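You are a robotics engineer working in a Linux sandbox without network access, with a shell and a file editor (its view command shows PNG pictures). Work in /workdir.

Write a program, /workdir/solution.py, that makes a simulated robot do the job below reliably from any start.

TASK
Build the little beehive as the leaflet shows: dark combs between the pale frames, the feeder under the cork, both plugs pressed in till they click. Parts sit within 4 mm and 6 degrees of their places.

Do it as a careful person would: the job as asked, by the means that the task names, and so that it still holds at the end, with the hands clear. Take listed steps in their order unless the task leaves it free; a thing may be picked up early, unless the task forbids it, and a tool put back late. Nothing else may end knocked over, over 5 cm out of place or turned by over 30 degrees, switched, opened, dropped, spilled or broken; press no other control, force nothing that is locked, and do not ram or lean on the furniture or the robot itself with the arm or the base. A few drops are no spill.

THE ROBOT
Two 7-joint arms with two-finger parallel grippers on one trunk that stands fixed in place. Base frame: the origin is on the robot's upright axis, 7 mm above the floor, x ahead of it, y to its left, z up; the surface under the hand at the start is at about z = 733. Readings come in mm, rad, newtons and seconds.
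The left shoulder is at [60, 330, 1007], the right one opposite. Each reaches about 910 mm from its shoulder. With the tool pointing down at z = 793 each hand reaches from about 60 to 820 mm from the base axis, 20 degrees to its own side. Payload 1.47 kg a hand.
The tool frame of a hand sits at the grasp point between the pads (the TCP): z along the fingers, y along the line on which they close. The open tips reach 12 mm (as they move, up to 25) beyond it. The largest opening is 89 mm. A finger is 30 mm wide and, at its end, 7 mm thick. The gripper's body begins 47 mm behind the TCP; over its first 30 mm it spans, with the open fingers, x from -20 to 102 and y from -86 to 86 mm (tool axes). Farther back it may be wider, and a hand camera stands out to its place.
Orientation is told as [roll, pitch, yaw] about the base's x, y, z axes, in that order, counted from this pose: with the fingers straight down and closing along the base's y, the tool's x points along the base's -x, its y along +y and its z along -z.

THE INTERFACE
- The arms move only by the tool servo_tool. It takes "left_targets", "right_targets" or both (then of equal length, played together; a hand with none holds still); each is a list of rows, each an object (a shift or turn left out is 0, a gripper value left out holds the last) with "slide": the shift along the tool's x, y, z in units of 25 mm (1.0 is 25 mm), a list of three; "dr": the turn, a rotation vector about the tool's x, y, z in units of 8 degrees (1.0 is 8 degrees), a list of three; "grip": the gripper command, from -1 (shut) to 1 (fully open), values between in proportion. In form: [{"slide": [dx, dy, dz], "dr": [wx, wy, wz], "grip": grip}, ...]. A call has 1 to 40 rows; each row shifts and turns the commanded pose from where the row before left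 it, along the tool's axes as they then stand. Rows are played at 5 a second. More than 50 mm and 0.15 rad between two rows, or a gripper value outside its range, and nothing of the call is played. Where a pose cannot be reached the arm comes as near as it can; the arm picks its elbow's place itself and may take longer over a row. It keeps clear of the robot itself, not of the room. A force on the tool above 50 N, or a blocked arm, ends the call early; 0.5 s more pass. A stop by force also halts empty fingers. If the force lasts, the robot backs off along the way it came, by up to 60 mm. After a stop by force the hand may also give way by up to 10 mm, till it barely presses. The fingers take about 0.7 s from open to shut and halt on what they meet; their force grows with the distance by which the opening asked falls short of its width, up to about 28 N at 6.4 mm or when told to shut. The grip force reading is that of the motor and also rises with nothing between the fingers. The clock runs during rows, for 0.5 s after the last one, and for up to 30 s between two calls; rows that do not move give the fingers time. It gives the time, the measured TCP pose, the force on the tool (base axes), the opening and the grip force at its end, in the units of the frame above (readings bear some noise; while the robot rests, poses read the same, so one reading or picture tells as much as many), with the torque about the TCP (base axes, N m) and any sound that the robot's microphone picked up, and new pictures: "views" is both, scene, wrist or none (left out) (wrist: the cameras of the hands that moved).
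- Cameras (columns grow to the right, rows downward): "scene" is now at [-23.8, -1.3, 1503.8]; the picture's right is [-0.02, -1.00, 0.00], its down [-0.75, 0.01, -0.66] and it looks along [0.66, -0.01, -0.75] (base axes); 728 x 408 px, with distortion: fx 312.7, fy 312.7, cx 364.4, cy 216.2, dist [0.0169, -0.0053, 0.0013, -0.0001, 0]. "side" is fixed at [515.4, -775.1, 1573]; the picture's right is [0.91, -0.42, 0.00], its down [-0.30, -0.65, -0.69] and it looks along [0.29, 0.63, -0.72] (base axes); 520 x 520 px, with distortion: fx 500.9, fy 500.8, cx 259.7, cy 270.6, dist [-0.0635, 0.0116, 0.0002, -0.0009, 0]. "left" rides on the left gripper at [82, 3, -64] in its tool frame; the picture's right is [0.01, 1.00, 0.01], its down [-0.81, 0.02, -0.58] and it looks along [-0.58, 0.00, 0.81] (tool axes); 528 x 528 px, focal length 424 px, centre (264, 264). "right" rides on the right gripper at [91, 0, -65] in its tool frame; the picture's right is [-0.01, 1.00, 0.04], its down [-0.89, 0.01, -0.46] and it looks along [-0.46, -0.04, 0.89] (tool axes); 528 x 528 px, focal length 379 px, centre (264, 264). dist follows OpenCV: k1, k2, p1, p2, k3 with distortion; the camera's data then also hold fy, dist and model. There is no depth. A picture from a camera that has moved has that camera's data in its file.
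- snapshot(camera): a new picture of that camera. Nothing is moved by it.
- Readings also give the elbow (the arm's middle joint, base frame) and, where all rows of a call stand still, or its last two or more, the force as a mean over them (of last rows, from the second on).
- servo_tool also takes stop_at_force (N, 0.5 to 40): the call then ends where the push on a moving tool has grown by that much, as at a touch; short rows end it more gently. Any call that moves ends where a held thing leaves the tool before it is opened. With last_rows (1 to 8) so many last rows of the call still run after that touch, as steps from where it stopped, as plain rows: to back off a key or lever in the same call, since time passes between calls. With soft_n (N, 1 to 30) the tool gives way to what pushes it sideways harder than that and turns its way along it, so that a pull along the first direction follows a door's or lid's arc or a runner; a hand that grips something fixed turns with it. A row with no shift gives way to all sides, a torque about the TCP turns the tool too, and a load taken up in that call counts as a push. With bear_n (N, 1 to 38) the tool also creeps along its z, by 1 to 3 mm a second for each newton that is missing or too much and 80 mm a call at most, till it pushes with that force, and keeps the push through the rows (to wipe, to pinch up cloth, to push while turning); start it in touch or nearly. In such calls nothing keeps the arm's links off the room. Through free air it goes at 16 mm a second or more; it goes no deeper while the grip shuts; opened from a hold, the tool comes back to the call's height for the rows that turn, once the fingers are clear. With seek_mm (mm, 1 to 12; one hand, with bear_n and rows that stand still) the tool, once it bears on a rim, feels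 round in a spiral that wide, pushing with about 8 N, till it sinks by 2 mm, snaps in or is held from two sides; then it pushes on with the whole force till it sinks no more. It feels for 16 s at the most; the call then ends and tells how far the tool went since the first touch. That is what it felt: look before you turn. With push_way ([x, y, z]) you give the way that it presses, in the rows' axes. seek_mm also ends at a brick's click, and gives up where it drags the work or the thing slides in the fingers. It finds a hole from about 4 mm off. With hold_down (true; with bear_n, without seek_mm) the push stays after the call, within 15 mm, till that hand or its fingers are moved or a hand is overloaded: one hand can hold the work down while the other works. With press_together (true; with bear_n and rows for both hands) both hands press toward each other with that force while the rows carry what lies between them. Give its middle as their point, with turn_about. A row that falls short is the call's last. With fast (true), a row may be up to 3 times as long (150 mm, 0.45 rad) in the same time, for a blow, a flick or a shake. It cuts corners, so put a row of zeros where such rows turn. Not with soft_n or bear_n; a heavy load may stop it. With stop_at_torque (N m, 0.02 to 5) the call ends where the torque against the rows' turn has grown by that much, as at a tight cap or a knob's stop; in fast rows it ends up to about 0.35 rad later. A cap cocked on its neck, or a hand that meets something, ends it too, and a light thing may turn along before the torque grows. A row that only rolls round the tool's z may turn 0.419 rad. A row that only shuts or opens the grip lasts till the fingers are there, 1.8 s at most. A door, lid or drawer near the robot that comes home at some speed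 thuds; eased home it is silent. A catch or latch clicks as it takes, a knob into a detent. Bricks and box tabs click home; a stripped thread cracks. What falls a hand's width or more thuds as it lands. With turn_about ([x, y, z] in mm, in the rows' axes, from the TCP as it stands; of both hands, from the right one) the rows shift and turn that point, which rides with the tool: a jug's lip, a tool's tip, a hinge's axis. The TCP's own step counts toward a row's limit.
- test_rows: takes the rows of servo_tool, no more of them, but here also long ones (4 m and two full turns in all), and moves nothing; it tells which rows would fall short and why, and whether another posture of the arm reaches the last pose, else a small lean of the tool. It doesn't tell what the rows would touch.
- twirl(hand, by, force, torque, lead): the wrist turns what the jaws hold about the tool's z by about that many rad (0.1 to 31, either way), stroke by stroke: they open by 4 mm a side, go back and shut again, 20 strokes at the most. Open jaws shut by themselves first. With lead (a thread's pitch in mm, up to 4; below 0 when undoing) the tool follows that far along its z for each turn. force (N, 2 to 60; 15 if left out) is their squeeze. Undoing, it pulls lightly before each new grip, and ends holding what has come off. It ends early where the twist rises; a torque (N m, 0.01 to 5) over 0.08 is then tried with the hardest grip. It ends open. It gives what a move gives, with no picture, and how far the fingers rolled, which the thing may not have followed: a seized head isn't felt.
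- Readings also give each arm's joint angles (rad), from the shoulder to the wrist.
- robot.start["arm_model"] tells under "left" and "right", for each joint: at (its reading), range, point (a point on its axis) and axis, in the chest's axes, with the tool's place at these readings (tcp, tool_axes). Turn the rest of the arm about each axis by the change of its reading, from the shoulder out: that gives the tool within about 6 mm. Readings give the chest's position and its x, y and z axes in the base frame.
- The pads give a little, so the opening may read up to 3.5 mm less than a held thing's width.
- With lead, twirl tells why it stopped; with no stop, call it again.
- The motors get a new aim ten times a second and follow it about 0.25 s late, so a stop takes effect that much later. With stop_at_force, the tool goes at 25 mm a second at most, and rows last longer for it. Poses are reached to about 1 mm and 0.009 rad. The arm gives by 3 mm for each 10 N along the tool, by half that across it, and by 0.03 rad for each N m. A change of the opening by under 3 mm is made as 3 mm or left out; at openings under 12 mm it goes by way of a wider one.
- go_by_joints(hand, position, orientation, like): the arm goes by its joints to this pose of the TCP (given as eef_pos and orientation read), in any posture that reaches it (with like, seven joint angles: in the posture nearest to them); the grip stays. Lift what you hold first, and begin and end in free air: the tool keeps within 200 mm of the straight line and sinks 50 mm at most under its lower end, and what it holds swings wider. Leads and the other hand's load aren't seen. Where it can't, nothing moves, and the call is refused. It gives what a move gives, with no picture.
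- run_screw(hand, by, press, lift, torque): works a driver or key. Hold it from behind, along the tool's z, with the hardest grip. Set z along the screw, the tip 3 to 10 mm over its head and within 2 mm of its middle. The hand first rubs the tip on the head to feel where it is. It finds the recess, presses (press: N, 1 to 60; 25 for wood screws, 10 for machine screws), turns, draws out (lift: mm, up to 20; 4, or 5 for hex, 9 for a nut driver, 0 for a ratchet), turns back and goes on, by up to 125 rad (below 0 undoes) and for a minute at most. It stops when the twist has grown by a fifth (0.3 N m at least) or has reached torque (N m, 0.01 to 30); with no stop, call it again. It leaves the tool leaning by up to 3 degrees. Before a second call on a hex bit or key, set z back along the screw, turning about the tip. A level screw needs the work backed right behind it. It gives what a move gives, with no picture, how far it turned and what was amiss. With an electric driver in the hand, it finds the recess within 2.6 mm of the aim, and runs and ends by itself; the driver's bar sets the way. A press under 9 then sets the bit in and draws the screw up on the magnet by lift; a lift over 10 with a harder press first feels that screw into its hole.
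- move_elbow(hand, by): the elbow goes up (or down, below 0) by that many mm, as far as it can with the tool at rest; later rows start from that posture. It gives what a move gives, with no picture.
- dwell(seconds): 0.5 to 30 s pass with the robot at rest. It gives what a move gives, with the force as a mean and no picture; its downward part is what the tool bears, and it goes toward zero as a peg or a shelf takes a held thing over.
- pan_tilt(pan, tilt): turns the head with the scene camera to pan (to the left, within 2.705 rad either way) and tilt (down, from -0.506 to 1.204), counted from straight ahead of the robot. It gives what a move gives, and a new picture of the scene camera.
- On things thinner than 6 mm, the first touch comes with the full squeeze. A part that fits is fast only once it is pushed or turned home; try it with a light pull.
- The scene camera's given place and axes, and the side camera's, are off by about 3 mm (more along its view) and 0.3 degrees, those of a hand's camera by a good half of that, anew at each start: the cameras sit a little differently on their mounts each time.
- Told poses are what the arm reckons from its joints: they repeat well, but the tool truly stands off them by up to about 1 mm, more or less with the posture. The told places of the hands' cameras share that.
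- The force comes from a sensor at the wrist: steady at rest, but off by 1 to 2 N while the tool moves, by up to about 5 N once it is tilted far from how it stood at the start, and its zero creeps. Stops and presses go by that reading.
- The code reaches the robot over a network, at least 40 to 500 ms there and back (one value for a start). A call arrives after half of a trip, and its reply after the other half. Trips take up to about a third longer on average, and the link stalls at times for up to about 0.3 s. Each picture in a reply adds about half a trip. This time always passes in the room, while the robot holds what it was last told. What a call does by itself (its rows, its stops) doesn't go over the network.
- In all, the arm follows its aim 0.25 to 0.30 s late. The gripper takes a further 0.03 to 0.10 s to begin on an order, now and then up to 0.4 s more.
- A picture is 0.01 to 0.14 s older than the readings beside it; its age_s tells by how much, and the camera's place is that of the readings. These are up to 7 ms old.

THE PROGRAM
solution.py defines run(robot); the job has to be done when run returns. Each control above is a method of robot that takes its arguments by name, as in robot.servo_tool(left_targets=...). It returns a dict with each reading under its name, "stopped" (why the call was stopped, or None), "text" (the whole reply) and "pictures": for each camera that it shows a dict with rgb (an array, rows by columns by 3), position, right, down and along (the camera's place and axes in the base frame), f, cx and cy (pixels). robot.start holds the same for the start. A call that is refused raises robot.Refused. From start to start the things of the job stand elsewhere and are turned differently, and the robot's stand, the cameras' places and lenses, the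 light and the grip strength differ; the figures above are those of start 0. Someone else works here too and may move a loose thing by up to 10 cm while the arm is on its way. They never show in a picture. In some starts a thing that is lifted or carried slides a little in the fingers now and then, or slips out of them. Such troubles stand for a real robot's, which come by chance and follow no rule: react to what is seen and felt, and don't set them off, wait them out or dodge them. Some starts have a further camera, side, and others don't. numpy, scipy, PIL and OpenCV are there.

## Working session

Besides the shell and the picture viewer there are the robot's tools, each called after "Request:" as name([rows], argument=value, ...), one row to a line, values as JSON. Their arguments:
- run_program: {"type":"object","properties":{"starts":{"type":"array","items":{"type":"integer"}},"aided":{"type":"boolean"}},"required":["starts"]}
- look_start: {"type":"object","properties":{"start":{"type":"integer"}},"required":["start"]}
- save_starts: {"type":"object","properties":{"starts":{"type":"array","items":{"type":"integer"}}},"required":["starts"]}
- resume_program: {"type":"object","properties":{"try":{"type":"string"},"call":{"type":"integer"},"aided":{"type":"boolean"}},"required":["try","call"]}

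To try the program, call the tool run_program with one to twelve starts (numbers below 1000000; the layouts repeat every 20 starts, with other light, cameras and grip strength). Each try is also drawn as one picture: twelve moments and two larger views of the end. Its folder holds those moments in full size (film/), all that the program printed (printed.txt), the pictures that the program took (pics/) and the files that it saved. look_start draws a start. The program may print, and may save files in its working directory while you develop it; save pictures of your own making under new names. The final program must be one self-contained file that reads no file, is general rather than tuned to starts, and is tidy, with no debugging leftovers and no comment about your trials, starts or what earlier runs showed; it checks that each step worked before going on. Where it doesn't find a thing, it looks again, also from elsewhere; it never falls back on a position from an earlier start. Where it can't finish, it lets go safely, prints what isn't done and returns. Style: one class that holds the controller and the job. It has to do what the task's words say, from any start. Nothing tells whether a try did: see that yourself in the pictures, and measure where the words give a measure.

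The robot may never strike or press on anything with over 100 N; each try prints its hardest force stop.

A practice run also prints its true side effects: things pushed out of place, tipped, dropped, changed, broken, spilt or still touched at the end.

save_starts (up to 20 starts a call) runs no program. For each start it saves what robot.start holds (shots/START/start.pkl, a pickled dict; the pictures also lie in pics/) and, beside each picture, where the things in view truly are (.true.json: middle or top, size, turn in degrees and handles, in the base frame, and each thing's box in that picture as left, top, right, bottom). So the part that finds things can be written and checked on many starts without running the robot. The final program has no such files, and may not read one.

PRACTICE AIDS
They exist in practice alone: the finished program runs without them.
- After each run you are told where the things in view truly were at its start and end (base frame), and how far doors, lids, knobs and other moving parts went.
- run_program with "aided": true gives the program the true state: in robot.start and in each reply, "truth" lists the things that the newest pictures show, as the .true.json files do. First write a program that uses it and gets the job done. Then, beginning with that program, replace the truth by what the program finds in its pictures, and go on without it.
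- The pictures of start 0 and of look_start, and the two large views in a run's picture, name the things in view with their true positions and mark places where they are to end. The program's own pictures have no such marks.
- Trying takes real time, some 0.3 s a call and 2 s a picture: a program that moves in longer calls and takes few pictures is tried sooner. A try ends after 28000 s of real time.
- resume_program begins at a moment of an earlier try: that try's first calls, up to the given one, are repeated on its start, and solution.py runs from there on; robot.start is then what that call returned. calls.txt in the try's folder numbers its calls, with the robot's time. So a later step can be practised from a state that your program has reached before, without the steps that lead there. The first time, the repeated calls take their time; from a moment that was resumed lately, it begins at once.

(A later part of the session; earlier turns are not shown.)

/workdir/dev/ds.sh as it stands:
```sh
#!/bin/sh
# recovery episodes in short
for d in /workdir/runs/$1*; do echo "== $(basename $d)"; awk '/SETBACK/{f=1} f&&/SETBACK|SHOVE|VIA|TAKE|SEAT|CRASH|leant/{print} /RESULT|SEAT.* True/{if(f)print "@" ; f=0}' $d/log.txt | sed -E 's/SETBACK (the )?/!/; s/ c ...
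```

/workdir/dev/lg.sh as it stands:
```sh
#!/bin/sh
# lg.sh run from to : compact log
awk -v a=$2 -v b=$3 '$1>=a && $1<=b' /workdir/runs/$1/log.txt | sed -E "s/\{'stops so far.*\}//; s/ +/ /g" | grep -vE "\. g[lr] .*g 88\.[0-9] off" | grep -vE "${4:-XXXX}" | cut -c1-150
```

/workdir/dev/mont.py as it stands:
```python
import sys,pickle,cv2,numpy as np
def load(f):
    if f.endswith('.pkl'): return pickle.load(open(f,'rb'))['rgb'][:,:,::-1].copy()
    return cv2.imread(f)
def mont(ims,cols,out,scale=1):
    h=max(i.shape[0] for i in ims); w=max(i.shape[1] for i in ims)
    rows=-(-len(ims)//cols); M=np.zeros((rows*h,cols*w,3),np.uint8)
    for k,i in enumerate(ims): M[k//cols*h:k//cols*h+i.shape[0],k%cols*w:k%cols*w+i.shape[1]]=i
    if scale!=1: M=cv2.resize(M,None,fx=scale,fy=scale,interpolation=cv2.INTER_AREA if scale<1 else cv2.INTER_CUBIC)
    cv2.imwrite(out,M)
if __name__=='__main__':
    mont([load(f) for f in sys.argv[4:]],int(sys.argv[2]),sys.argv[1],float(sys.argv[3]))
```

```bash
cd /workdir && sh dev/ds.sh 032 | cut -c1-900
```

```text
== 032_start0
172 !dark 1 slipped out of the fingers;201 TAKE right c0 l0 w17.7;212 !DROPPED dark 1 17;239 TAKE right c0 l36 w17.7;267 SEAT True;
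284 !DROPPED dark 2 1;312 TAKE right c0 l0 w17.7;343 SEAT True;
391 !DROPPED pale 2 7;418 TAKE right c0 l1 w17.7;445 SEAT True;
647 !DROPPED roof 13;674 TAKE left c0 l0 w16.4;701 SEAT True;
== 032_start1
64 !body is no longer where it was;112 TAKE right c0 l25 w12.1;139 SEAT True;
282 !DROPPED dark 3 6;309 SHOVE [691 -9 752] tilt 92;309 !no hand can get at the dark 3;321 SHOVE [690 -9 752] tilt 92;321 !no hand can get at the dark 3;333 SHOVE [690 -9 752] tilt 92;333 !no hand can get at the dark 3;345 SHOVE [690 -9 752] tilt 92;345 !no hand can get at the dark 3;357 SHOVE [691 -9 752] tilt 92;357 !no hand can get at the dark 3;369 SHOVE [691 -9 752] tilt 92;369 !no hand can get at the dark 3;381 SHOVE [691 -9 751] tilt 93;381 !no hand can get at the dark 3;393 SHOVE [690 -9 752] tilt 92;393 !no hand can get at the dark 3;
443 !DROPPED feeder 10;470 VIA [400 315 737] tilt 93>0 6s;470 TAKE left c1 l3 w8.9;502 TAKE left c0 l0 w18.9;529 SEAT True;
625 !DROPPED cork 1;656 VIA [400 270 754] tilt 179>90 34s;656 TAKE left c1 l59 w23.7;665 !fingers missed the cork;683 VIA [400 315 754] tilt 179>90 35s;683 TAKE left c1 l58 w23.7;692 !fingers missed the cork;709 VIA [400 270 754] tilt 179>90 25s;709 TAKE left c2 l58 w23.7;717 !fingers missed the cork;734 VIA [430 315 754] tilt 180>90 44s;734 TAKE left c2 l58 w23.7;743 !fingers missed the cork;762 VIA [370 225 754] tilt 179>90 34s;762 TAKE left c3 l57 w23.7;764 !arm was stopped on its way;802 CRASH Traceback (most recent call last):;
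== 032_start10
103 !DROPPED slide 11;132 SHOVE [446 161 746] tilt 0;140 SHOVED [0] [437 200 746] 28s;176 SHOVE [465 199 748] tilt 90;185 SHOVED [-21] [517 209 748] 51s;222 SHOVE [502 188 747] tilt 89;230 SHOVED [0] [464 199 747] 30s;246 VIA [460 315 746] tilt 90>0 25s;246 TAKE left c2 l25 w57.3;262 !arm found no free way;284 TAKE left c1 l8 w57.3;315 SEAT True;
332 !DROPPED pale 1 3;359 VIA [370 -360 746] tilt 89>0 5s;359 TAKE right c2 l1 w8.7;389 TAKE right c0 l0 w18.3;417 SEAT True;
493 !dark 3 slipped out of the fingers;520 TAKE right c0 l0 w18.3;548 SEAT True;
563 !DROPPED pale 2 11;590 VIA [340 -405 746] tilt 89>0 5s;590 TAKE right c2 l1 w8.7;607    . sr [0 0 -21] at [291 -334 836] F [0 0 -0] g 21 {'th;608    . sr [0 -5 -35] at [308 -303 841] F [0 0 -0] g 21 {'t;609    . sr [0 0 0] at [308 -303 841] F [0 0 -0] g 25 {'the ;610    . sr [0 -0 -44] at [329 -263 842] F [0 0 -0] g 25 {'t;611    . sr [0 0 0] at [329 -263 842] F [0 0 -0] g 89 {'the ;711 !body was not found;811 !body was not found;911 !body was not found;1011 !body was not found;1111 !body was not found;1211 !body was not found;1311 !body was not found;
1349 !feeder slipped out of the fingers;1443 !feeder was not found;1529 !feeder was not found;1615 !feeder was not found;1730 !body was not found;1851 !body was not found;1971 !body was not found;2102 !body was not found;2222 !body was not found;
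2335 !crown did not go into its seat;2451 !body was not found;2551 !body was not found;2652 !body was not found;2753 !body was not found;2853 !body was not found;2954 !body was not found;3054 !body was not found;3154 !body was not found;
== 032_start13
64 !body is no longer where it was;114 TAKE right c1 l25 w12.2;141 SEAT True;
191 !DROPPED pale 1 7;219 SHOVE [302 -177 832] tilt 179;226 SHOVED [-6] [393 -296 832] 93s;259 VIA [370 -360 791] tilt 179>82 6s;259 TAKE right c1 l40 w17.5;291 TAKE right c0 l82 w19.0;297 !pale 1 is no longer where it was;333 TAKE right c1 l82 w19.0;362 SEAT True;
377 !DROPPED dark 1 1;404 TAKE right c0 l0 w19.0;431 SEAT True;
579 !crown slipped out of the fingers;616 TAKE right c0 l0 w11.5;643 SEAT True;
659 !DROPPED plug 6;688 VIA [490 225 733] tilt 95>0 17s;688 TAKE right c2 l63 w21.6;725 TAKE left c0 l0 w21.6;761 SEAT True;
780 !DROPPED cork 1;810 VIA [430 315 750] tilt 179>90 37s;810 TAKE left c1 l57 w23.8;818 !fingers missed the cork;834 VIA [550 225 750] tilt 178>90 51s;834 TAKE left c1 l58 w23.8;842 !fingers missed the cork;857 VIA [460 315 750] tilt 179>90 33s;857 TAKE left c2 l31 w23.8;865 !fingers missed the cork;882 VIA [550 225 750] tilt 178>90 27s;882 TAKE left c2 l56 w23.8;891 !fingers missed the cork;906 VIA [400 270 750] tilt 177>90 32s;906 TAKE left c2 l56 w23.8;914 !fingers missed the cork;929 VIA [520 225 750] tilt 179>90 19s;929 TAKE left c2 l57 w23.8;937 !fingers missed the cork;954 VIA [430 270 750] tilt 179>90 28s;954 TAKE left c3 l58 w23.8;962 !fingers missed the cork;979 VIA [520 225 750] tilt 179>90 21s;979 TAKE left c2 l57 w23.8;989 !fingers missed the cork;
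== 032_start14
103 !DROPPED body 2;144 TAKE right c1 l35 w12.2;172 SEAT True;
246 !DROPPED pale 1 1;274 TAKE right c0 l0 w19.0;301 SEAT True;
514 !DROPPED plug 4;543 VIA [670 90 739] tilt 70>69 23s;543 TAKE left c1 l20 w21.6;574 VIA [640 0 733] tilt 70>0 58s;574 TAKE left c1 l38 w21.6;606 TAKE right c0 l1 w21.6;642 SEAT True;
658 !DROPPED cork 14;685 VIA [490 405 750] tilt 149>90 29s;685 TAKE left c1 l17 w23.8;692 !fingers missed the cork;707 VIA [490 270 750] tilt 148>90 41s;707 TAKE left c1 l17 w23.8;714 !fingers missed the cork;826 !crown was not found;839 VIA [490 270 750] tilt 148>90 38s;839 TAKE left c2 l14 w23.8;846 !fingers missed the cork;861 VIA [400 315 750] tilt 147>90 29s;861 TAKE left c2 l14 w33.8;892 VIA [370 315 750] tilt 97>90 41s;892 TAKE left c1 l7 w23.8;900 !fingers missed the cork;1003 !crown was not found;1016 VIA [430 270 733] tilt 96>0 15s;1016 TAKE left c9 l38 w33.8;
== 032_start2
141 !DROPPED pale 1 14;168 SHOVE [460 -45 768] tilt 89;168 !no hand can get at the pale 1;180 SHOVE [461 -46 768] tilt 89;180 !no hand can get at the pale 1;192 SHOVE [460 -46 769] tilt 89;192 !no hand can get at the pale 1;204 SHOVE [461 -45 768] tilt 89;204 !no hand can get at the pale 1;216 SHOVE [460 -45 768] tilt 89;216 !no hand can get at the pale 1;228 SHOVE [460 -45 768] tilt 88;228 !no hand can get at the pale 1;240 SHOVE [460 -45 768] tilt 89;240 !no hand can get at the pale 1;252 SHOVE [461 -46 768] tilt 89;252 !no hand can get at the pale 1;
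284 !dark 1 does not sit in its seat;296 TAKE right c0 l1 w18.0;327 SEAT False [-1 1 6 1 0 0];327 !dark 1 does not sit in its seat;339 TAKE right c0 l1 w18.0;367 SEAT False [-1 0 6 0 -0 -0];367 !dark 1 does not sit in its seat;379 TAKE left c1 l1 w18.0;407 SEAT False [-0 -0 7 0 -0 0];407 !dark 1 does not sit in its seat;419 TAKE left c0 l1 w18.0;446 SEAT False [-0 -0 7 0 -0 -0];446 !dark 1 does not sit in its seat;458 TAKE left c0 l1 w18.0;490 SEAT False [-0 1 6 1 0 -0];490 !dark 1 does not sit in its seat;502 TAKE right c0 l1 w18.0;531 SEAT False [0 0 6 0 -0 -0];531 !dark 1 does not sit in its seat;543 TAKE left c0 l1 w18.0;575 SEAT False [-0 -0 7 0 -0 -0];575 !dark 1 does not sit in its seat;587 TAKE left c3 l7 w18.0;615 SEAT False [0 -0 7 0 -0 -0];615 !dark 1 does not sit in its seat;
647 !dark 2 does not sit in its seat;659 TAKE right c4 l1 w18.0;687 SEAT False [-0 0 6 0 0 -0];687 !dark 2 does not sit in its seat;699 TAKE left c4 l1 w18.0;732 SEAT False [0 1 6 1 -0 -0];732 !dark 2 does not sit in its seat;744 TAKE right c4 l1 w18.0;772 SEAT False [-1 1 5 1 0 -0];772 !dark 2 does not sit in its seat;784 TAKE left c5 l1 w18.0;812 SEAT False [0 -0 7 0 0 -0];812 !dark 2 does not sit in its seat;824 TAKE right c5 l1 w18.0;852 SEAT False [-1 0 5 1 0 -0];852 !dark 2 does not sit in its seat;864 TAKE right c5 l1 w18.0;891 SEAT False [-1 -0 6 0 0 0];891 !dark 2 does not sit in its seat;903 TAKE right c4 l6 w18.0;912 !dark 2 slipped out of the fingers;939 TAKE left c4 l1 w18.0;967 SEAT False [0 1 6 1 -0 0];967 !dark 2 does not sit in its seat;
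999 !dark 3 does not sit in its seat;1011 TAKE left c5 l2 w18.0;1039 SEAT False [1 1 6 1 -0 0];1039 !dark 3 does not sit in its seat;1051 TAKE left c4 l2 w18.0;1072 !dark 3 slipped out of the fingers;1101 SHOVE [478 1 779] tilt 6;1101 !no hand can get at the dark 3;1113 SHOVE [479 0 779] tilt 6;1113 !no hand can get at the dark 3;1125 SHOVE [478 0 779] tilt 6;1125 !no hand can get at the dark 3;1137 SHOVE [480 0 778] tilt 6;1137 !no hand can get at the dark 3;1149 SHOVE [479 0 779] tilt 6;1149 !no hand can get at the dark 3;1161 SHOVE [479 1 779] tilt 6;1161 !no hand can get at the dark 3;
1177 !DROPPED pale 2 0;1204 TAKE right c0 l0 w18.0;1231 SEAT False [-1 2 4 2 1 -0];1231 !pale 2 does not sit in its seat;1243 TAKE right c5 l2 w18.0;1271 SEAT False [1 1 5 1 -0 -0];1271 !pale 2 does not sit in its seat;1283 TAKE left c5 l2 w18.0;1311 SEAT False [1 2 5 2 -0 0];1311 !pale 2 does not sit in its seat;1323 TAKE right c6 l2 w18.0;1352 SEAT False [1 2 4 2 0 -0];1352 !pale 2 does not sit in its seat;1364 TAKE left c5 l2 w18.0;1393 SEAT False [0 3 5 2 0 0];1393 !pale 2 does not sit in its seat;1405 TAKE right c7 l2 w18.0;1433 SEAT False [1 1 4 1 -0 -0];1433 !pale 2 does not sit in its seat;1445 TAKE right c5 l2 w18.0;1476 SEAT False [0 2 4 2 -0 -0];1476 !pale 2 does not sit in its seat;1488 TAKE left c6 l2 w18.0;1516 SEAT False [0 3 5 2 0 0];1516 !pale 2 does not sit in its seat;
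1548 !feeder does not sit in its seat;1560 VIA [640 135 741] tilt 2>0 5s;1560 TAKE left c7 l11 w18.0;1592 TAKE left c0 l0 w18.0;1619 SEAT False [0 1 6 1 0 -0];1619 !feeder does not sit in its seat;1631 SHOVE [526 -27 779] tilt 1;1631 !no hand can get at the feeder;1643 SHOVE [527 -27 779] tilt 1;1643 !no hand can get at the feeder;1661 SEAT False [0 0 5 1 0 -0];1661 TAKE right c8 l7 w18.0;1694 SEAT False [-1 2 5 1 0 0];1694 !feeder does not sit in its seat;1706 VIA [610 135 741] tilt 1>0 4s;1706 TAKE left c8 l11 w18.0;1738 TAKE left c1 l6 w18.0;1766 SEAT False [1 2 5 1 -0 0];1766 !feeder does not sit in its seat;1778 SHOVE [530 -28 779] tilt 2;1778 !no hand can get at the feeder;
1794 !DROPPED crown 5;1831 TAKE left c0 l0 w10.9;1940 !crown did not go into its seat;1962 TAKE right c0 l15 w10.9;1966 !crown is no longer where it was;2009 TAKE right c0 l15 w10.9;2117 !crown did not go into its seat;2139 TAKE right c1 l15 w10.9;2252 !crown did not go into its seat;2274 TAKE left c0 l0 w10.9;2385 !crown did not go into its seat;2406 TAKE left c1 l15 w10.9;2516 !crown did not go into its seat;2538 TAKE left c1 l25 w10.9;2549 !crown slipped out of the fingers;2586 TAKE left c2 l25 w10.9;2695 !crown did not go into its seat;
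== 032_start3
103 !DROPPED slide 17;132 VIA [400 -360 742] tilt 90>0 5s;132 TAKE right c2 l25 w55.9;163 TAKE right c0 l8 w55.9;192 SEAT True;
207 !DROPPED pale 1 8;235 VIA [370 225 742] tilt 89>0 4s;235 TAKE left c2 l1 w8.5;266 TAKE left c0 l0 w17.8;293 SEAT True;
404 !DROPPED pale 2 14;431 VIA [370 -360 742] tilt 89>0 6s;431 TAKE right c2 l1 w8.5;463 TAKE right c0 l0 w17.8;490 SEAT True;
536 !DROPPED crown 4;574 TAKE right c0 l15 w10.8;601 SEAT True;
== 032_start4
108 !DROPPED slide 7;137 VIA [640 225 732] tilt 77>0 6s;137 TAKE left c2 l42 w58.2;187 TAKE left c0 l8 w58.2;215 SEAT True;
328 !DROPPED dark 3 5;355 VIA [340 -180 732] tilt 82>0 3s;355 TAKE right c1 l12 w17.1;387 TAKE right c0 l0 w18.6;414 SEAT True;
524 !DROPPED plug 3;552 VIA [610 225 738] tilt 70>69 32s;552 TAKE left c2 l21 w21.1;609 VIA [610 45 732] tilt 90>0 11s;609 TAKE left c2 l32 w21.1;639 TAKE right c0 l1 w21.1;674 SEAT True;
685 !cork is no longer where it was;700 TAKE left c0 l1 w33.1;711 !DROPPED cork 5;738 VIA [400 450 749] tilt 179>90 44s;738 TAKE left c2 l59 w23.3;746 !fingers missed the cork;762 VIA [430 495 749] tilt 179>90 45s;762 TAKE left c2 l58 w23.3;771 !fingers missed the cork;807 VIA [400 405 749] tilt 179>90 36s;807 TAKE left c1 l59 w23.3;815 !fingers missed the cork;831 VIA [460 540 749] tilt 179>90 31s;831 TAKE left c1 l33 w23.3;838 !fingers missed the cork;855 VIA [520 540 749] tilt 179>90 18s;855 TAKE left c1 l32 w23.3;862 !fingers missed the cork;897 VIA [430 405 749] tilt 179>90 28s;897 TAKE left c2 l31 w23.3;903 !cork is no longer where it was;918 VIA [490 540 749] tilt 179>90 31s;918 TAKE left c1 l32 w23.3;925 !fingers missed the cork;
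== 032_start5
142 !DROPPED pale 1 0;170 TAKE right c0 l0 w17.8;202 SEAT True;
218 !DROPPED dark 1 2;245 VIA [430 -315 730] tilt 72>0 5s;245 TAKE right c1 l20 w8.4;278 TAKE right c0 l0 w17.8;305 SEAT True;
351 !DROPPED dark 3 13;378 TAKE left c0 l5 w17.8;410 SEAT True;
== 032_start6
74 !DROPPED body 27;112 TAKE right c0 l3 w12.1;139 SEAT True;
155 !DROPPED slide 13;184 SHOVE [552 -16 743] tilt 94;192 SHOVED [20] [552 -7 743] 45s;286 SHOVE [552 -2 738] tilt 91;294 SHOVED [21] [539 -16 738] 27s;328 SHOVE [564 32 740] tilt 90;335 SHOVED [0] [555 60 740] 39s;350 SHOVE [557 55 740] tilt 90;359 SHOVED [-21] [574 40 740] 33s;372 SHOVE [565 43 740] tilt 90;381 SHOVED [-21] [577 24 740] 32s;416 SHOVE [565 33 740] tilt 90;423 SHOVED [21] [557 50 740] 33s;436 SHOVE [554 51 740] tilt 90;444 SHOVED [-21] [568 33 740] 28s;458 SHOVE [562 34 739] tilt 90;467 SHOVED [21] [554 51 739] 32s;
591 !DROPPED dark 2 9;618 SHOVE [554 10 760] tilt 89;626 SHOVED [0] [586 166 760] 86s;661 VIA [370 315 737] tilt 87>0 2s;661 TAKE left c2 l7 w9.0;693 TAKE left c0 l0 w18.9;720 SEAT True;
767 !DROPPED pale 2 1;794 TAKE right c0 l0 w18.9;822 SEAT True;
== 032_start7
70 !body sits badly in the fingers;91 TAKE right c0 l0 w11.7;118 SEAT True;
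201 !DROPPED dark 1 14;228 SHOVE [419 9 779] tilt 38;235 SHOVED [12] [398 2 779] 81s;268 TAKE right c2 l27 w18.3;295 SEAT True;
341 !DROPPED dark 3 3;368 SHOVE [798 32 759] tilt 88;376 SHOVED [-11] [765 17 759] 49s;409 SHOVE [798 33 758] tilt 86;417 SHOVED [-11] [766 18 758] 49s;450 SHOVE [798 33 758] tilt 86;457 SHOVED [-11] [766 18 758] 45s;490 SHOVE [798 33 758] tilt 86;497 SHOVED [-11] [766 18 758] 54s;530 SHOVE [798 33 758] tilt 86;538 SHOVED [-11] [766 18 758] 59s;571 SHOVE [798 33 758] tilt 86;578 SHOVED [-11] [766 18 758] 56s;611 SHOVE [798 33 758] tilt 86;619 SHOVED [-11] [766 18 758] 76s;653 SHOVE [798 33 758] tilt 88;660 SHOVED [-11] [766 18 758] 63s;
676 !DROPPED pale 2 10;703 VIA [490 225 740] tilt 144>0 4s;703 TAKE left c1 l74 w16.8;737 TAKE left c0 l0 w18.3;764 SEAT True;
780 !DROPPED feeder 1;807 SHOVE [623 -88 756] tilt 88;815 SHOVED [10] [604 -92 756] 54s;828 SHOVE [612 -101 757] tilt 90;836 SHOVED [-10] [633 -95 757] 58s;850 SHOVE [628 -99 756] tilt 88;859 SHOVED [8] [606 -111 756] 50s;872 SHOVE [613 -112 758] tilt 90;880 SHOVED [-10] [633 -105 758] 46s;917 SHOVE [613 -112 759] tilt 90;917 !no hand can get at the feeder;930 SHOVE [613 -112 757] tilt 89;938 SHOVED [-10] [633 -105 757] 46s;973 SHOVE [613 -112 758] tilt 90;980 SHOVED [-10] [633 -105 758] 55s;1015 SHOVE [615 -111 759] tilt 90;1015 !no hand can get at the feeder;
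== 032_start9
141 !DROPPED pale 1 4;168 VIA [400 -270 740] tilt 83>0 4s;168 TAKE right c1 l9 w8.8;199 TAKE right c0 l0 w18.6;227 SEAT True;
337 !DROPPED pale 2 0;364 TAKE right c1 l0 w18.6;392 SEAT True;
439 !DROPPED crown 8;478 TAKE left c0 l0 w11.2;506 SEAT True;
521 !DROPPED plug 12;549 VIA [490 270 751] tilt 180>90 28s;549 TAKE left c1 l32 w12.5;581 VIA [430 225 740] tilt 90>0 10s;581 TAKE left c2 l32 w21.1;612 TAKE left c0 l0 w21.1;647 SEAT True;
```

```bash
cd /workdir && sh dev/lg.sh 032_start13 806 820 ; sh dev/lg.sh 032_start13 857 866;  sh dev/lg.sh 032_start14 682 693; cat dev/trace.py | head -70; cat dev/L.py
```

```text
810 m721 crown v301+2 q 0.72 w 0.68 n 584 d [0.4 0.5 0.5 0 0.1 0.1] err 0.1 0.8 -0.3 tilt 0.1/0
810 m722 crown v301+2 q 0.70 w 0.67 n 584 d [0.3 0.4 0 0 0 0.1] err 0.0 0.7 -0.8 tilt 0.0/0
810 m723 crown v301+2 q 0.70 w 0.67 n 584 d [-0.2 -0.1 0 0 0 0] err -0.1 0.7 -0.8 tilt 0.0/0
810 VIA cork [430 315 750.2] tilt 179>90 37s
810 TAKE cork left cost 1.7 lean 57 width 23.8 t 1372.4
811 . sl [0 0 0] at [415.9 -13.6 1083.4] F [0.3 0.6 0.3] g 38.1 off [0.3 0.3 0.1 0.3]
812 . gl at [526.1 143.2 999] F [0.6 0.7 0.5] g 38.1 off [0.4 0.9 -0.4 0.3]
813 . gl at [483.3 207.3 793.8] F [0.3 0.3 -0.9] g 38.1 off [0.1 -0.1 0.1 0.1]
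814 . sl [0 0 10] at [478.6 199.9 788.6] F [0.3 0.1 -1.3] g 38.1 off [-0.3 -0.2 0.3 0.1]
815 m724 cork v304+0 q 0.60 w 0.62 n 146 d [0 -0.1 0 0 0 0] err -0.6 0.7 0.2 tilt 178.6/180
816 . sl [0 0 40] stop6 at [461.8 170.9 766.3] F [0.2 0.3 -0.8] g 38.1 off [-0.1 -0.4 -0.1 0.1]
817 m725 cork v305+0 q 0.54 w 0.56 n 137 d [0.1 0.1 0 0 0 0] err -0.5 0.9 0.2 tilt 178.6/180
818 . sl [0 0 0] at [461.9 171.3 766.6] F [0.5 0.3 -0.6] g 33.3 off [0 0 0.2 0.1]
818 SETBACK the fingers missed the cork
819 . sl [0 0 0] at [461.9 171.4 766.6] F [0.3 0.3 -1] g 36.9 off [0 0.1 0.2 0.1]
820 . sl [31.8 0.6 -32.1] at [466.6 180 810.8] F [0.3 0.2 -1.1] g 36.9 off [-0.1 0.5 0.2 0.1]
857 m733 crown v317+2 q 0.74 w 0.70 n 585 d [0 -0.3 0.6 -0.1 0.1 0] err -0.2 0.8 -0.2 tilt 0.1/0
857 m734 crown v317+2 q 0.71 w 0.67 n 584 d [0 -0.4 0 0 0 0] err -0.2 0.7 -0.8 tilt 0.0/0
857 m735 crown v317+2 q 0.71 w 0.67 n 584 d [0 -0.1 0 0 0 0] err -0.2 0.7 -0.8 tilt 0.0/0
857 VIA cork [460 315 750.2] tilt 179>90 33s
857 TAKE cork left cost 2.3 lean 31 width 23.8 t 1464.9
858 . sl [0 0 0] at [415.2 -13 1083.4] F [0.2 0.6 0.3] g 37.2 off [0.1 -0.4 0.2 0]
859 . gl at [565.7 293.9 1013.8] F [-0.1 0.7 -0.4] g 37.2 off [0.1 0.1 -0.3 0.1]
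860 . gl at [454.4 199.5 806.6] F [-0.6 0.8 -0.9] g 37.2 off [0 -0.2 -0.5 0.2]
861 . sl [0 0 10] at [454.6 195 797.9] F [-0.9 0.8 -1] g 37.2 off [0 0.4 -0.6 0.2]
862 m736 cork v320+0 q 0.49 w 0.50 n 136 d [-0.3 -0.3 0 0 0 0] err -0.6 0.5 0.2 tilt 178.7/180
863 . sl [0 0 40] stop6 at [454.8 173.6 764.7] F [-0.7 1 -1.2] g 37.2 off [-0.4 -0.2 0.3 0.2]
864 m737 cork v321+0 q 0.45 w 0.43 n 132 d [-0.3 -2 0 0 0 0] err -0.6 -1.2 0.2 tilt 178.7/180
865 . sl [0 0 0] at [454.9 174 764.6] F [-0.7 1.1 -1] g 32.4 off [-0.3 0.2 0.2 0.1]
865 SETBACK the fingers missed the cork
866 . sl [0 0 0] at [454.9 174 764.6] F [-0.7 1 -1.2] g 36.0 off [-0.3 0.2 0.2 0.1]
685 m602 crown v253+2 q 0.71 w 0.61 n 607 d [1.4 0.4 1.9 0.3 0.2 0.1] err 2.1 0.8 1.1 tilt 0.4/0
685 m603 crown v253+2 q 0.51 w 0.50 n 585 d [1.8 0.8 0 0 0 0] err 2.5 1.2 -0.8 tilt 0.0/0
685 m604 crown v253+2 q 0.51 w 0.50 n 585 d [0.3 0.4 0 0 0 0] err 2.5 1.2 -0.8 tilt 0.0/0
685 VIA cork [490 405 750.3] tilt 149>90 29s
685 TAKE cork left cost 1.5 lean 17 width 23.8 t 1340.1
686 . sl [0 0 0] at [365.5 14.9 1092.6] F [0.1 -1 0.5] g 37.6 off [0.1 -0.2 0.1 0]
687 . gl at [547.6 339.6 822.1] F [0.3 -0.8 0.5] g 37.6 off [-0.3 -0.1 0 0.1]
688 . sl [0 0 10] at [548.5 336.8 812.2] F [0.4 -0.7 0.4] g 37.6 off [0.1 0.1 -0.3 0.3]
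689 m605 cork v256+0 q 0.40 w 0.42 n 132 d [0.3 0.3 0 0 0 0] err 0.5 1.8 1.3 tilt 148.7/150
690 . sl [0 0 40] stop6 at [550.7 325 774.3] F [0.4 -1 0.3] g 37.6 off [0.5 0.1 -0.1 0.3]
691 m606 cork v257+0 q 0.43 w 0.42 n 129 d [0.9 0.3 0 0 0 0] err 1.1 1.8 1.3 tilt 148.7/150
692 . sl [0 0 0] at [550.4 325.3 775.3] F [-1.3 -0.7 3] g 31.9 off [0.2 0.4 0.9 0.3]
692 SETBACK the fingers missed the cork
693 . sl [0 0 0] at [550.2 324.3 774.4] F [0.4 -1.1 0.4] g 35.5 off [0 -0.6 0 0.3]


# ================= DEV TRACE
import pickle, time, traceback
np.set_printoptions(precision=1, suppress=True, linewidth=220)
KIND={'hive floor':'floor','yellow hive body':'body','pale wax frame':'pale','dark comb frame':'dark','green feeder':'feeder','crown board':'crown','blue entrance slide':'slide','zinc hive roof':'roof','cork bung':'cork','red cell plug':'plug'}
def six(M): return np.r_[M[:3,3], rotvec(M)/DEG]
class Spy:
    def __init__(s, robot, owner): s.r=robot; s.o=owner; s.start=robot.start; s.Refused=robot.Refused
    def __getattr__(s, name):
        f=getattr(s.r,name); o=s.o
        def g(**kw):
            o.calls+=1
            try: r=f(**kw)
            except s.Refused as e: o.calls-=1; o.log('REFUSED',name,e); raise
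            if name=='snapshot': o.truth=r.get('truth'); return r
            h=kw.get('hand') or ('left' if 'left_targets' in kw else 'right')
            extra={k:v for k,v in r.items() if k not in s.start and 'mean' not in k and 'joints allow' not in k and 'stopped in' not in k}
            rows=kw.get(h+'_targets',[]); d=np.sum([x.get('slide',[0,0,0]) for x in rows],0)*25 if rows else ''
            dq=np.abs(np.array(r[h+'_joint angles'])-kw['like']).max() if 'like' in kw else 0
            o.line=('   .',name[0]+h[0],d,*[f'{k[:4]}{v:g}' for k,v in kw.items() if isinstance(v,(int,float))],'at',np.array(r[h+'_eef_pos']),'F',np.array(r[h+'_ft_force']),'g',r[h+'_finger_gap'],f'DQ {dq:.2f}' if dq>.15 else '',(r['stopped'] or '').split(';')[0].split(': ')[-1].replace('the force on the tool changed by as much as was asked','TOUCH'),extra or '')
            return r
        return g
class Traced(HiveBuilder):
    def __init__(s, robot):
        s.calls=0; s.f=open('log.txt','w'); s.vs=[]; s.ms=[]; s.truth=None; s.states=[]
        super().__init__(Spy(robot,s))
    def log(s,*a): print(s.calls,*['['+' '.join(f'{y+0:g}' for y in x.round(1))+']' if isinstance(x,np.ndarray) else x for x in a if not (isinstance(x,str) and not x)],file=s.f,flush=True)
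    def note(s,reply,hand,aim):
        s.reading=reply; s.log(*s.line,*(('off',np.r_[s.tool(hand)[:3,3]-aim[:3,3],apart(aim,s.tool(hand))[1]/DEG]) if aim is not None else ())); return super().note(reply,hand,aim)
    def picture(s,hand):
        v=super().picture(hand); v.id=len(s.vs); v.truth=s.truth
        s.vs.append(dict(hand=hand,stated=v.stated,pose=v.pose,f=v.f,centre=v.centre,fingers=v.fingers,truth=s.truth,call=s.calls)); return v
    def match(s,part,views,guess,spread,pivot=None):
        r=super().match(part,views,guess,spread,pivot)
        mid=bounds(part.form.boxes).mean(0); c=apply(r.pose,mid); ts=[t for t in views[-1].truth or [] if KIND.get(t['name'])==part.kind]; e=''
        if ts: t=min(ts,key=lambda t:norm(c-t['centre'])); e=f"err {' '.join(f'{y:.1f}' for y in c-t['centre'])} tilt {tilt_of(r.pose)/DEG:.1f}/{t['tilt']}"
        P=shift(*apply(guess,mid)) if pivot is None else pivot
        s.log(f'  m{len(s.ms)}',part.name,'held' if pivot is not None else '',f'v{views[0].id}+{len(views)-1} q {r.quality:.2f} w {r.weakest:.2f} n {r.pieces:.0f} d',six(inverse(P)@r.pose@inverse(guess)@P),e,'' if is_sure(r) else 'UNSURE')
        s.ms.append(dict(name=part.name,views=[v.id for v in views],guess=guess,spread=spread,pivot=pivot,pose=r.pose,q=r.quality,w=r.weakest,n=r.pieces,poses={p.name:p.pose for p in s.others()}))
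        return r
    def state(s): return {**{k:getattr(s,k) for k in ('table','scale','mounts','mount_errors','table_edge','busy')},'built':list(s.built),'poses':{p.name:p.pose for p in s.others()},'call':s.calls,'reading':{k:v for k,v in s.reading.items() if k!='pictures'},'arms':s.arms}
    def add(s,part): s.states.append(s.state()); return super().add(part)
    def is_seated(s,part,*a):
        r=super().is_seated(part,*a); s.log('SEAT',part.name,r,six(inverse(s.seat(part))@part.pose)); return r
    def watch(s,*a):
        b=s.held.pose; r=super().watch(*a); P=shift(z=16); d=six(inverse(P)@s.held.pose@inverse(b)@P)
        if norm(d)>2.5 or b is s.held.pose: s.log('BLIND' if b is s.held.pose else 'SLID',s.held.part.name,d)
        return r
    def take(s,part,pick):
        s.log('TAKE',part.name,pick.hand,f'cost {pick.cost:.1f} lean {180-tilt_of(part.pose@pick.grip.tool)/DEG:.0f} width {pick.grip.width:.1f}','t',s.reading['time']); return super().take(part,pick)
    def shove(s,part):
        b=part.pose; t=time.time(); s.log('SHOVE',part.name,b[:3,3],f'tilt {tilt_of(b)/DEG:.0f}'); super().shove(part); s.log('SHOVED',part.name,six(part.pose@inverse(b))[5:],part.pose[:3,3],f'{time.time()-t:.0f}s')
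    def plan(s,part):
        t=time.time(); pick,spot=super().plan(part)
        if spot is not None: s.log('VIA',part.name,spot[:3,3],f'tilt {tilt_of(part.pose)/DEG:.0f}>{tilt_of(spot)/DEG:.0f} {time.time()-t:.0f}s')
        return pick,spot
    def touch_down(s,*a,**k):
        r=super().touch_down(*a,**k); s.log(f' DOWN {s.held.part.name} left {r:.1f}'); return r
    def report(s,e):
        s.log('SETBACK',e); return super().report(e)
    def low_path(s,goal):
        t=time.time(); p=super().low_path(goal); h=s.held.hand
        s.pred=p and follow(s.arms[h],s.joints(h),p)[-1]
        s.log(' PATH',*((len(p),f'top {max(x[2,3] for x in p)-max(p[0][2,3],p[-1][2,3]):.0f}',f'dq {abs(s.pred-goal).max():.2f}') if p else ('NOPATH',)),f'{time.time()-t:.1f}s'); return p
    def carry(s,goal):
        super().carry(goal)
        if s.pred is not None: s.log(' PRED',(s.joints(s.held.hand)-s.pred)*10)
    def dump(s): pickle.dump(dict(vs=s.vs,ms=s.ms,states=s.states+[s.state()]),open('trace.pkl','wb'))
def run(robot):
import os; os.environ['OMP_NUM_THREADS']=os.environ['OPENBLAS_NUM_THREADS']='1'
import sys,glob,pickle,time,functools
sys.path.insert(0,'/workdir/dev')
_src=''.join(open(f).read() for f in sorted(glob.glob('/workdir/src/[1-8]*.py'))); open('/tmp/all.py','w').write(_src); exec(compile(_src,'/tmp/all.py','exec'))
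from mont import mont
np.set_printoptions(precision=2,suppress=True,linewidth=200)
cv2.setNumThreads(1)
KIND={'hive floor':'floor','yellow hive body':'body','pale wax frame':'pale','dark comb frame':'dark','green feeder':'feeder','crown board':'crown','blue entrance slide':'slide','zinc hive roof':'roof','cork bung':'cork','red cell plug':'plug'}
def scaled(s): return np.diag([s,s,s,1.])
def mview(p):
    v=make_view(p); v.rgb=p['rgb']; return v
def survey(s):
    st,out=pickle.load(open(glob.glob(f'/workdir/runs/00[89]_start{s}/survey.pkl')[0],'rb'))
    vs=[]
    for c,r in out[:-1]:
        v=mview(r['pictures'][c]); v.hand=c; vs.append(v)
    tr={}
    for c,r in out:
        for t in r['truth']:
            if t['name'] in KIND: tr[(t['name'],tuple(np.round(np.array(t['centre'])/1)))]=t
    return st,vs,list(tr.values())
def draw(v,items,k=2,im=None):
    if im is None:
        im=cv2.resize(v.rgb[:,:,::-1],None,fx=k,fy=k,interpolation=cv2.INTER_CUBIC); im=(255*(im/255.)**.75).astype(np.uint8)
    for form,M,solids in items:
        C=inverse(v.pose)@M; e=visible_edges(v,form,C,solids)
        for p in project(v,apply(C,e[:,:3])): cv2.circle(im,tuple(np.round(((p+.5)*k-.5)*16).astype(int)),14,(255,255,0),-1,cv2.LINE_AA,4)
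    return im
P12=pickle.load(open('/workdir/dev/meas.pkl','rb'))
def v12(name,run='006'):
    p=pickle.load(open(f'/workdir/runs/{run}_start12/{name}.pkl','rb')); v=mview(p); st=p['state']
    h='L' if norm(p['position']-st['left_eef_pos'])<norm(p['position']-st['right_eef_pos']) else 'R'
    v.pose=v.stated@twist([P12[h+c] for c in 'xyz']+[P12[h+c]*DEG for c in 'abc']); v.hand=dict(L='left',R='right')[h]; v.state=st; v.truth=p['truth']
    v.tool=shift(*st[v.hand+'_eef_pos']); v.tool[:3,:3]=Rotation.from_euler('xyz',st[v.hand+'_orientation']).as_matrix(); v.tool=v.tool@TOOL_DOWN
    return v
def p12(c): return flat(P12[c+'x'],P12[c+'y'],P12['z'],P12.get(c+'a',0)*DEG)
def tune(name,obs,rng=4,absax=(0,1)):
    """obs: (view, form, M, solids). scans each distinct coordinate."""
    E=[];S=[];O=[];J=[]; R=int(rng*3)+3
    for v,f,M,sol in obs:
        C=inverse(v.pose)@M; e=visible_edges(v,f,C,sol)
        if len(e)<3: continue
        *w,sl=trace(v,e,C); s,o=edge_peaks(v,*w,R); E.append(e);S.append(s*np.minimum(1,norm(w[1])/6)[:,None]);O.append(o);J.append(sl.reshape(-1,3,4)[:,:,3]@C[:3,:3])
    E,S,O,J=map(np.vstack,(E,S,O,J)); straight=(abs(E[:,3:])>1e-6).sum(1)==1
    groups=[]
    if len(f.profile):
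        r=norm(E[:,:2])
        for val in np.unique(r.round(2)): groups.append(('r',val,(abs(r-val)<.01)*(J[:,:2]*E[:,:2]).sum(1)/r))
    for a in range(3):
        if len(f.profile) and a<2: continue
        c=(abs(E[:,a]) if a in absax else E[:,a]).round(2); ok=(straight|(a==2))&(abs(E[:,3+a])<1e-6)
        for val in np.unique(c[ok]):
            m=ok&(c==val)
            if m.sum()>25: groups.append(('xyz'[a],val,m*J[:,a]*(np.sign(E[:,a]) if a in absax else 1)))
    d=np.zeros(len(groups)); q=d.copy(); G=np.array([g[2] for g in groups]); ds=np.arange(-rng,rng+.01,.1)
    for it in range(3):
        for k in range(len(G)):
            m=G[k]!=0; base=(d@G-d[k]*G[k])[m]; Sm,Om=S[m],O[m]
            sc=[(Sm/(1+(Om-(base+x*G[k][m])[:,None])**2)**2).max(1).mean()-.002*abs(x) for x in ds]; d[k]=ds[np.argmax(sc)]; q[k]=max(sc)
    print(name,'; '.join(f'{g[0]} {g[1]}->{g[1]+x:.1f} ({qq:.2f})' for g,x,qq in zip(groups,d,q)))
def refit(views,form,M,sig,solids=(),**kw):
    sig=np.array(sig,float); sig[3:]*=DEG; c=shift(*bounds(form.boxes).mean(0))
    pose=lambda x: M@c@twist(x*sig)@inverse(c)
    r=fit([(v,form,list(solids)) for v in views],lambda x:[inverse(v.pose)@pose(x) for v in views],6,**kw)
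    return pose(r.values),r
def offline(s):
    st,vs,tr=survey(s); B=HiveBuilder(SimpleNamespace(start=st))
    for h in HANDS: B.mounts[h]=inverse(B.tool(h))@make_view(st['pictures'][h]).pose
    for v in vs: v.fingers=(v.pose@inverse(B.mounts[v.hand]),finger_boxes(89)+[[-1.5],[1.5]]); v.tool=v.fingers[0]
    return B,vs,tr
def terr(B,p,tr):
    c=apply(p.pose,bounds(p.form.boxes).mean(0)); ts=[t for t in tr if KIND.get(t['name'])==p.kind]
    if not ts: return c.round(0)
    t=min(ts,key=lambda t:norm(c-t['centre'])); n=p.form.symmetry
    return np.r_[c-t['centre'],wrap((yaw_of(p.pose)-t['yaw']*DEG)*n)/DEG/max(n,1)].round(1)
def calibrated(s):
    B,vs,tr=offline(s); B.table,B.scale,B.mount_errors,poses=pickle.load(open(f'/tmp/cal{s}.pkl','rb'))
    for k,p in poses.items(): B.add_part(k,p)
    for v in vs: v.pose=v.stated@B.mount_errors[v.hand]
    return B,vs,tr
def cropat(v,P,items,k=3,size=(300,300)):
    return cv2.getRectSubPix(draw(v,items,k),size,tuple(k*project(v,apply(inverse(v.pose),P))))
def stock(s):
    st,B=pickle.load(open(f'/workdir/dev/stock/{s}.pkl','rb')); b=HiveBuilder(SimpleNamespace(start=st)); b.__dict__.update(B)
    for p in list(b.parts.values()):
        if p.kind!='leaflet': b.add_part(p.name,p.pose)
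    return b
def plan_image(B,extra=(),k=.3):
    im=np.full((int(1000*k),int(1500*k),3),255,np.uint8); px=lambda P:np.int32(np.c_[750-P[:,1],1150-P[:,0]]*k)
    cv2.polylines(im,[px(B.table_edge)],True,(0,160,0))
    for M,bx,c in [(p.pose,p.form.boxes,(90,90,90)) for p in B.others()]+list(extra):
        for b in bx: cv2.polylines(im,[cv2.convexHull(px(apply(M,list(itertools.product(*b.T)))).copy())],True,c)
    return im
def rundir(tag): return sorted(glob.glob(f'/workdir/runs/*start{tag}') if str(tag).isdigit() else glob.glob(f'/workdir/runs/{tag}'))[-1]
class Run:
    def __init__(s,tag):
        s.d=rundir(tag); s.__dict__.update(pickle.load(open(s.d+'/trace.pkl','rb')))
        s.files=sorted(glob.glob(s.d+'/pics/*.png'),key=lambda f:int(f.split('/')[-1].split('_')[0])); s.files=[f for f in s.files if '/000_' not in f][-len(s.vs):]
    def view(s,i):
        d=s.vs[i]; P=d['stated']; v=mview(dict(rgb=cv2.imread(s.files[i])[:,:,::-1],position=P[:3,3],right=P[:3,0],down=P[:3,1],along=P[:3,2],f=d['f'],cx=264,cy=264)); v.__dict__.update(d); v.id=i; v.tool=v.fingers[0]
        v.pose=v.stated@s.states[-1]['mount_errors'][v.hand] if i<16 else d['pose']; return v
    def builder(s,k=-1,poses=None):
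        st=s.states[k]; b=HiveBuilder.__new__(HiveBuilder); b.__dict__.update(st); b.parts={}; b.held=None; b.setbacks=0; b.balked=[]; b.random=np.random.default_rng(0)
        for n,p in (poses or st['poses']).items(): b.add_part(n,p)
        return b
    def redo(s,k,spread=None,guess=None):
        m=s.ms[k]; b=s.builder(poses=m['poses']); p=b.parts.get(m['name']) or b.add_part(m['name'])
        return b.match(p,[s.view(i) for i in m['views']],m['guess'] if guess is None else guess,spread or m['spread'],m['pivot'])
    def show(s,k,zoom=1,pose=None):
        m=s.ms[k]; b=s.builder(poses=m['poses']); p=b.parts.get(m['name']) or b.add_part(m['name']); ims=[]
        for i in m['views'][:4]:
            v=s.view(i); im=draw(v,[(p.form,m['pose'] if pose is None else pose,[(o.pose,o.form.boxes) for o in b.others(p)]+[v.fingers])],zoom); cv2.putText(im,f"m{k} v{i} {m['name']} {m['q']:.2f}",(4,16),0,.55,(255,255,255),2); ims.append(im)
        return ims
def six(M): return np.r_[M[:3,3], rotvec(M)/DEG]
```

```bash
cd /workdir && sh dev/lg.sh 032_start10 590 625 | head -70; sh dev/lg.sh 032_start1 762 768
```

```text
590 m432 body v215+2 q 0.72 w 0.68 n 1307 d [-0.1 1.1 0.6 0.2 0 0.1] err 0.6 0.8 0.6 tilt 0.2/0
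590 m433 body v215+2 q 0.65 w 0.63 n 1307 d [0 1 0 0 0 0.1] err 0.6 0.7 -0.1 tilt 0.0/0
590 m434 body v215+2 q 0.65 w 0.63 n 1307 d [0.1 0.1 0 0 0 0] err 0.6 0.7 -0.1 tilt 0.0/0
590 VIA pale 2 [340 -405 746.4] tilt 89>0 5s
590 TAKE pale 2 right cost 2.5 lean 1 width 8.7 t 1131.8
591 . sr [0 0 0] at [441.5 26.5 1099.5] F [0 0.2 -0.1] g 22.4 off [0.4 0.3 -0.1 0.2]
592 . gr at [358.8 -152 898] F [0.1 0.2 -0.1] g 22.4 off [0 0.1 0 0.1]
593 . sr [0 0 85] at [359.5 -151.4 813] F [0.1 0.1 -0.2] g 22.4 off [0 -0.5 0 0.2]
594 m435 pale 2 v218+0 q 0.49 w 0.40 n 162 d [-0.9 0.9 0 0 0 0] err -0.4 0.3 -0.4 tilt 89.1/89
595 . sr [0 0 40] stop6 at [359.6 -150.8 773] F [0.1 -0.1 0] g 22.4 off [-0.2 -0.5 0 0.2]
596 m436 pale 2 v219+0 q 0.45 w 0.42 n 79 d [-1 0.5 0 0 0 0] err -0.5 -0.1 -0.4 tilt 89.1/89
597 . sr [0 0 0] at [359.7 -150.9 773.2] F [0.1 0.1 -0.2] g 9.6 off [-0.1 -0.6 0.2 0.2]
598 m437 pale 2 held v220+0 q 0.52 w 0.32 n 44 d [0.1 -0.1 0 -0.2 0.1 -0.1] err -0.6 -1.0 -0.2 tilt 89.4/89
599 . sr [0.3 -2.1 -125] at [359.9 -150.6 898.1] F [0 0.2 -0.6] g 9.6 off [0.1 -0.3 0.1 0.1]
600 m438 pale 2 held v221+0 q 0.41 w 0.34 n 44 d [-0.1 0.1 0 0.6 0.2 0.1] err -0.4 -0.9 -0.1 tilt 89.8/89
600 m439 pale 2 held v221+0 q 0.56 w 0.24 n 44 d [0 0 1.4 0.1 2.2 0.1] err -0.2 -0.9 -1.7 tilt 89.2/89
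600 m440 pale 2 held v221+0 q 0.65 w 0.71 n 41 d [-3.5 -0.5 3.3 0.1 -0.2 0.4] err 3.2 -2.1 3.4 tilt 89.3/89
600 SLID pale 2 [0 0 -1.4 -0.1 2.2 -0.2]
600 PATH 30 top 0 dq 0.04 0.1s
601 . sr [-117.1 51.7 91.5] at [281.6 -351.4 962.9] F [0.7 0.7 -0.9] g 9.6 off [-0.8 0.4 0.5 0.3]
602 m441 pale 2 held v222+0 q 0.48 w 0.44 n 47 d [-0.1 0 0 0.7 1.1 0.1] err -1.4 -2.7 0.2 tilt 1.5/1
602 m442 pale 2 held v222+0 q 0.52 w 0.49 n 48 d [-0.1 -0.1 0.2 0.8 1 0.1] err -1.4 -2.6 0.2 tilt 1.4/1
602 m443 pale 2 held v222+0 q 0.62 w 0.45 n 44 d [-0.5 0.4 0.7 0.2 0.1 1.2] err -1.0 -1.3 -0.6 tilt 0.5/1
602 PRED [-0.3 0 0.3 0 0 0.1 0.1]
603 . sr [-1 116.8 0.2] stop6 at [280.8 -351.6 845] F [0.5 0.6 -0.5] g 9.6 off [-1.5 0.2 -0.6 0.3]
604 . sr [-1.4 -0.7 -0.5] stop6 at [283.1 -351.7 845.4] F [0.5 0.7 -0.8] g 9.6 off [0.8 0.1 -0.2 0.7]
605 . sr [0.4 10.8 0.5] stop5 at [282.1 -352.2 836] F [0.8 0.4 0.5] g 9.6 TOUCH off [-0.2 -0.4 1.4 0.4]
605 DOWN pale 2 left -1.6
606 . sr [0 0 0] at [282.1 -352.2 836.1] F [0.5 0.7 -0.4] g 21.8 off [0 0 0.1 0]
607 . sr [0 0 -21] at [291.2 -334.4 836.5] F [0.4 0.4 -0.5] g 21.8 {'the right wrist leant on something, up to 9 N': ''} off [-0.8 -0.7 0.3 0]
608 . sr [0.1 -5 -35] at [308.5 -303 841.4] F [0.6 0.5 -0.4] g 21.8 {'the right wrist leant on something, up to 10 N': ''} off [-0.1 -0.2 -0.1 0.6]
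609 . sr [0 0 0] at [308.6 -303 841.5] F [0.6 0.6 -0.5] g 25.6 {'the right wrist leant on something, up to 7 N': ''} off [0 -0.2 0 0.5]
610 . sr [0.2 -0.1 -44.8] at [329.2 -263.2 842.6] F [0.5 0.4 -0.3] g 25.6 {'the right wrist leant on something, up to 9 N': ''} off [-0.3 0 0.5 0.7]
611 . sr [0 0 0] at [329 -263 842.3] F [0.6 0.5 -0.6] g 89.0 {'the right wrist leant on something, up to 11 N': ''} off [-0.5 0.2 0.2 0.5]
612 . gr at [345.4 -436.6 1024.9] F [0.3 0.1 -0.4] g 89.0 off [0.9 0.6 0.3 0.2]
614 . gr at [390.9 -509 910.3] F [0.3 0.5 -1.5] g 89.0 off [0.8 0.2 0.3 0.2]
616 . gr at [345.6 -392.4 972.3] F [-0.2 0.2 -0.3] g 89.0 off [0.5 1 -0.1 0.2]
617 m444 pale 2 v223+2 q 0.65 w 0.44 n 581 d [2.1 2.8 0.2 0.1 0.1 2.7] err 0.8 0.0 0.1 tilt 0.2/0
617 m445 pale 2 v223+2 q 0.57 w 0.54 n 581 d [2.3 2.7 0 0 0 2.7] err 0.8 -0.0 1.1 tilt 0.0/0
617 m446 pale 2 v223+2 q 0.57 w 0.54 n 581 d [0.1 0 0 0 0 0] err 0.8 -0.0 1.1 tilt 0.0/0
618 . gr at [470.3 -4.7 1104.4] F [-0.2 0.3 -0.8] g 89.0 off [0 -1.6 -0.2 0.3]
620 . gr at [481.3 -160.1 1029.6] F [0.3 0.5 -1.1] g 89.0 off [0.2 -0.3 0.6 0.2]
622 . gr at [440.9 27.3 1099.6] F [0 0.3 0] g 89.0 off [-0.2 0.6 0.1 0.1]
623 m447 body v226+2 q 0.24 w 0.17 n 1262 d [3.8 -2.6 -1.9 0.1 0.9 -2.1] err -37.6 -64.9 -2.0 tilt 0.9/0 UNSURE
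623 m448 body v226+2 q 0.24 w 0.20 n 1248 d [4.1 2.3 0 0 0 -0.6] err -37.3 -60.1 -0.1 tilt 0.0/0 UNSURE
623 m449 body v226+2 q 0.35 w 0.23 n 1299 d [0.5 -0.3 0 0 0 -4.7] err -36.2 -65.4 -0.1 tilt 0.0/0 UNSURE
624 . gr at [417.9 37.3 1059.2] F [0 0.4 -0.2] g 89.0 off [-0.3 0.7 0.5 0.1]
762 m540 crown v282+2 q 0.55 w 0.44 n 649 d [-0.1 -0.7 0.6 0.2 0.2 0] err 0.3 -0.6 0.1 tilt 0.3/0
762 m541 crown v282+2 q 0.49 w 0.45 n 648 d [-0.2 -0.4 0 0 0 0] err 0.2 -0.4 -0.5 tilt 0.0/0
762 m542 crown v282+2 q 0.49 w 0.46 n 648 d [-0.1 0.3 0 0 0 0] err 0.2 -0.4 -0.5 tilt 0.0/0
762 VIA cork [370 225 754.4] tilt 179>90 34s
762 TAKE cork left cost 3.0 lean 57 width 23.7 t 1436.9
763 . sl [0 0 0] at [483.7 -56.3 1068.2] F [-0.9 -0.4 0.4] g 38.0 off [0.3 -0.2 0.1 0.1]
764 . gl at [496.5 95.4 896.6] F [-2 0.9 5.6] g 39.5 DQ 0.24 the force on the tool passed its limit at 52 N (the readings are from after the stop) off
764 SETBACK the arm was stopped on its way
765 . sl [0 0 0] at [496.2 94.6 896.8] F [-1.6 2.1 6.3] g 44.7 off [-0.3 -0.8 0.2 0.3]
766 . sl [31.1 5.9 -32] at [491.1 101.9 939.7] F [-1.3 -0.1 3.7] g 43.7 off [-0.5 -1.6 -0.9 0.3]
767 . sl [0 0 0] at [491 101.7 939.6] F [-1.7 0 3.7] g 88.9 off [-0.6 -1.8 -1 0.3]
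```

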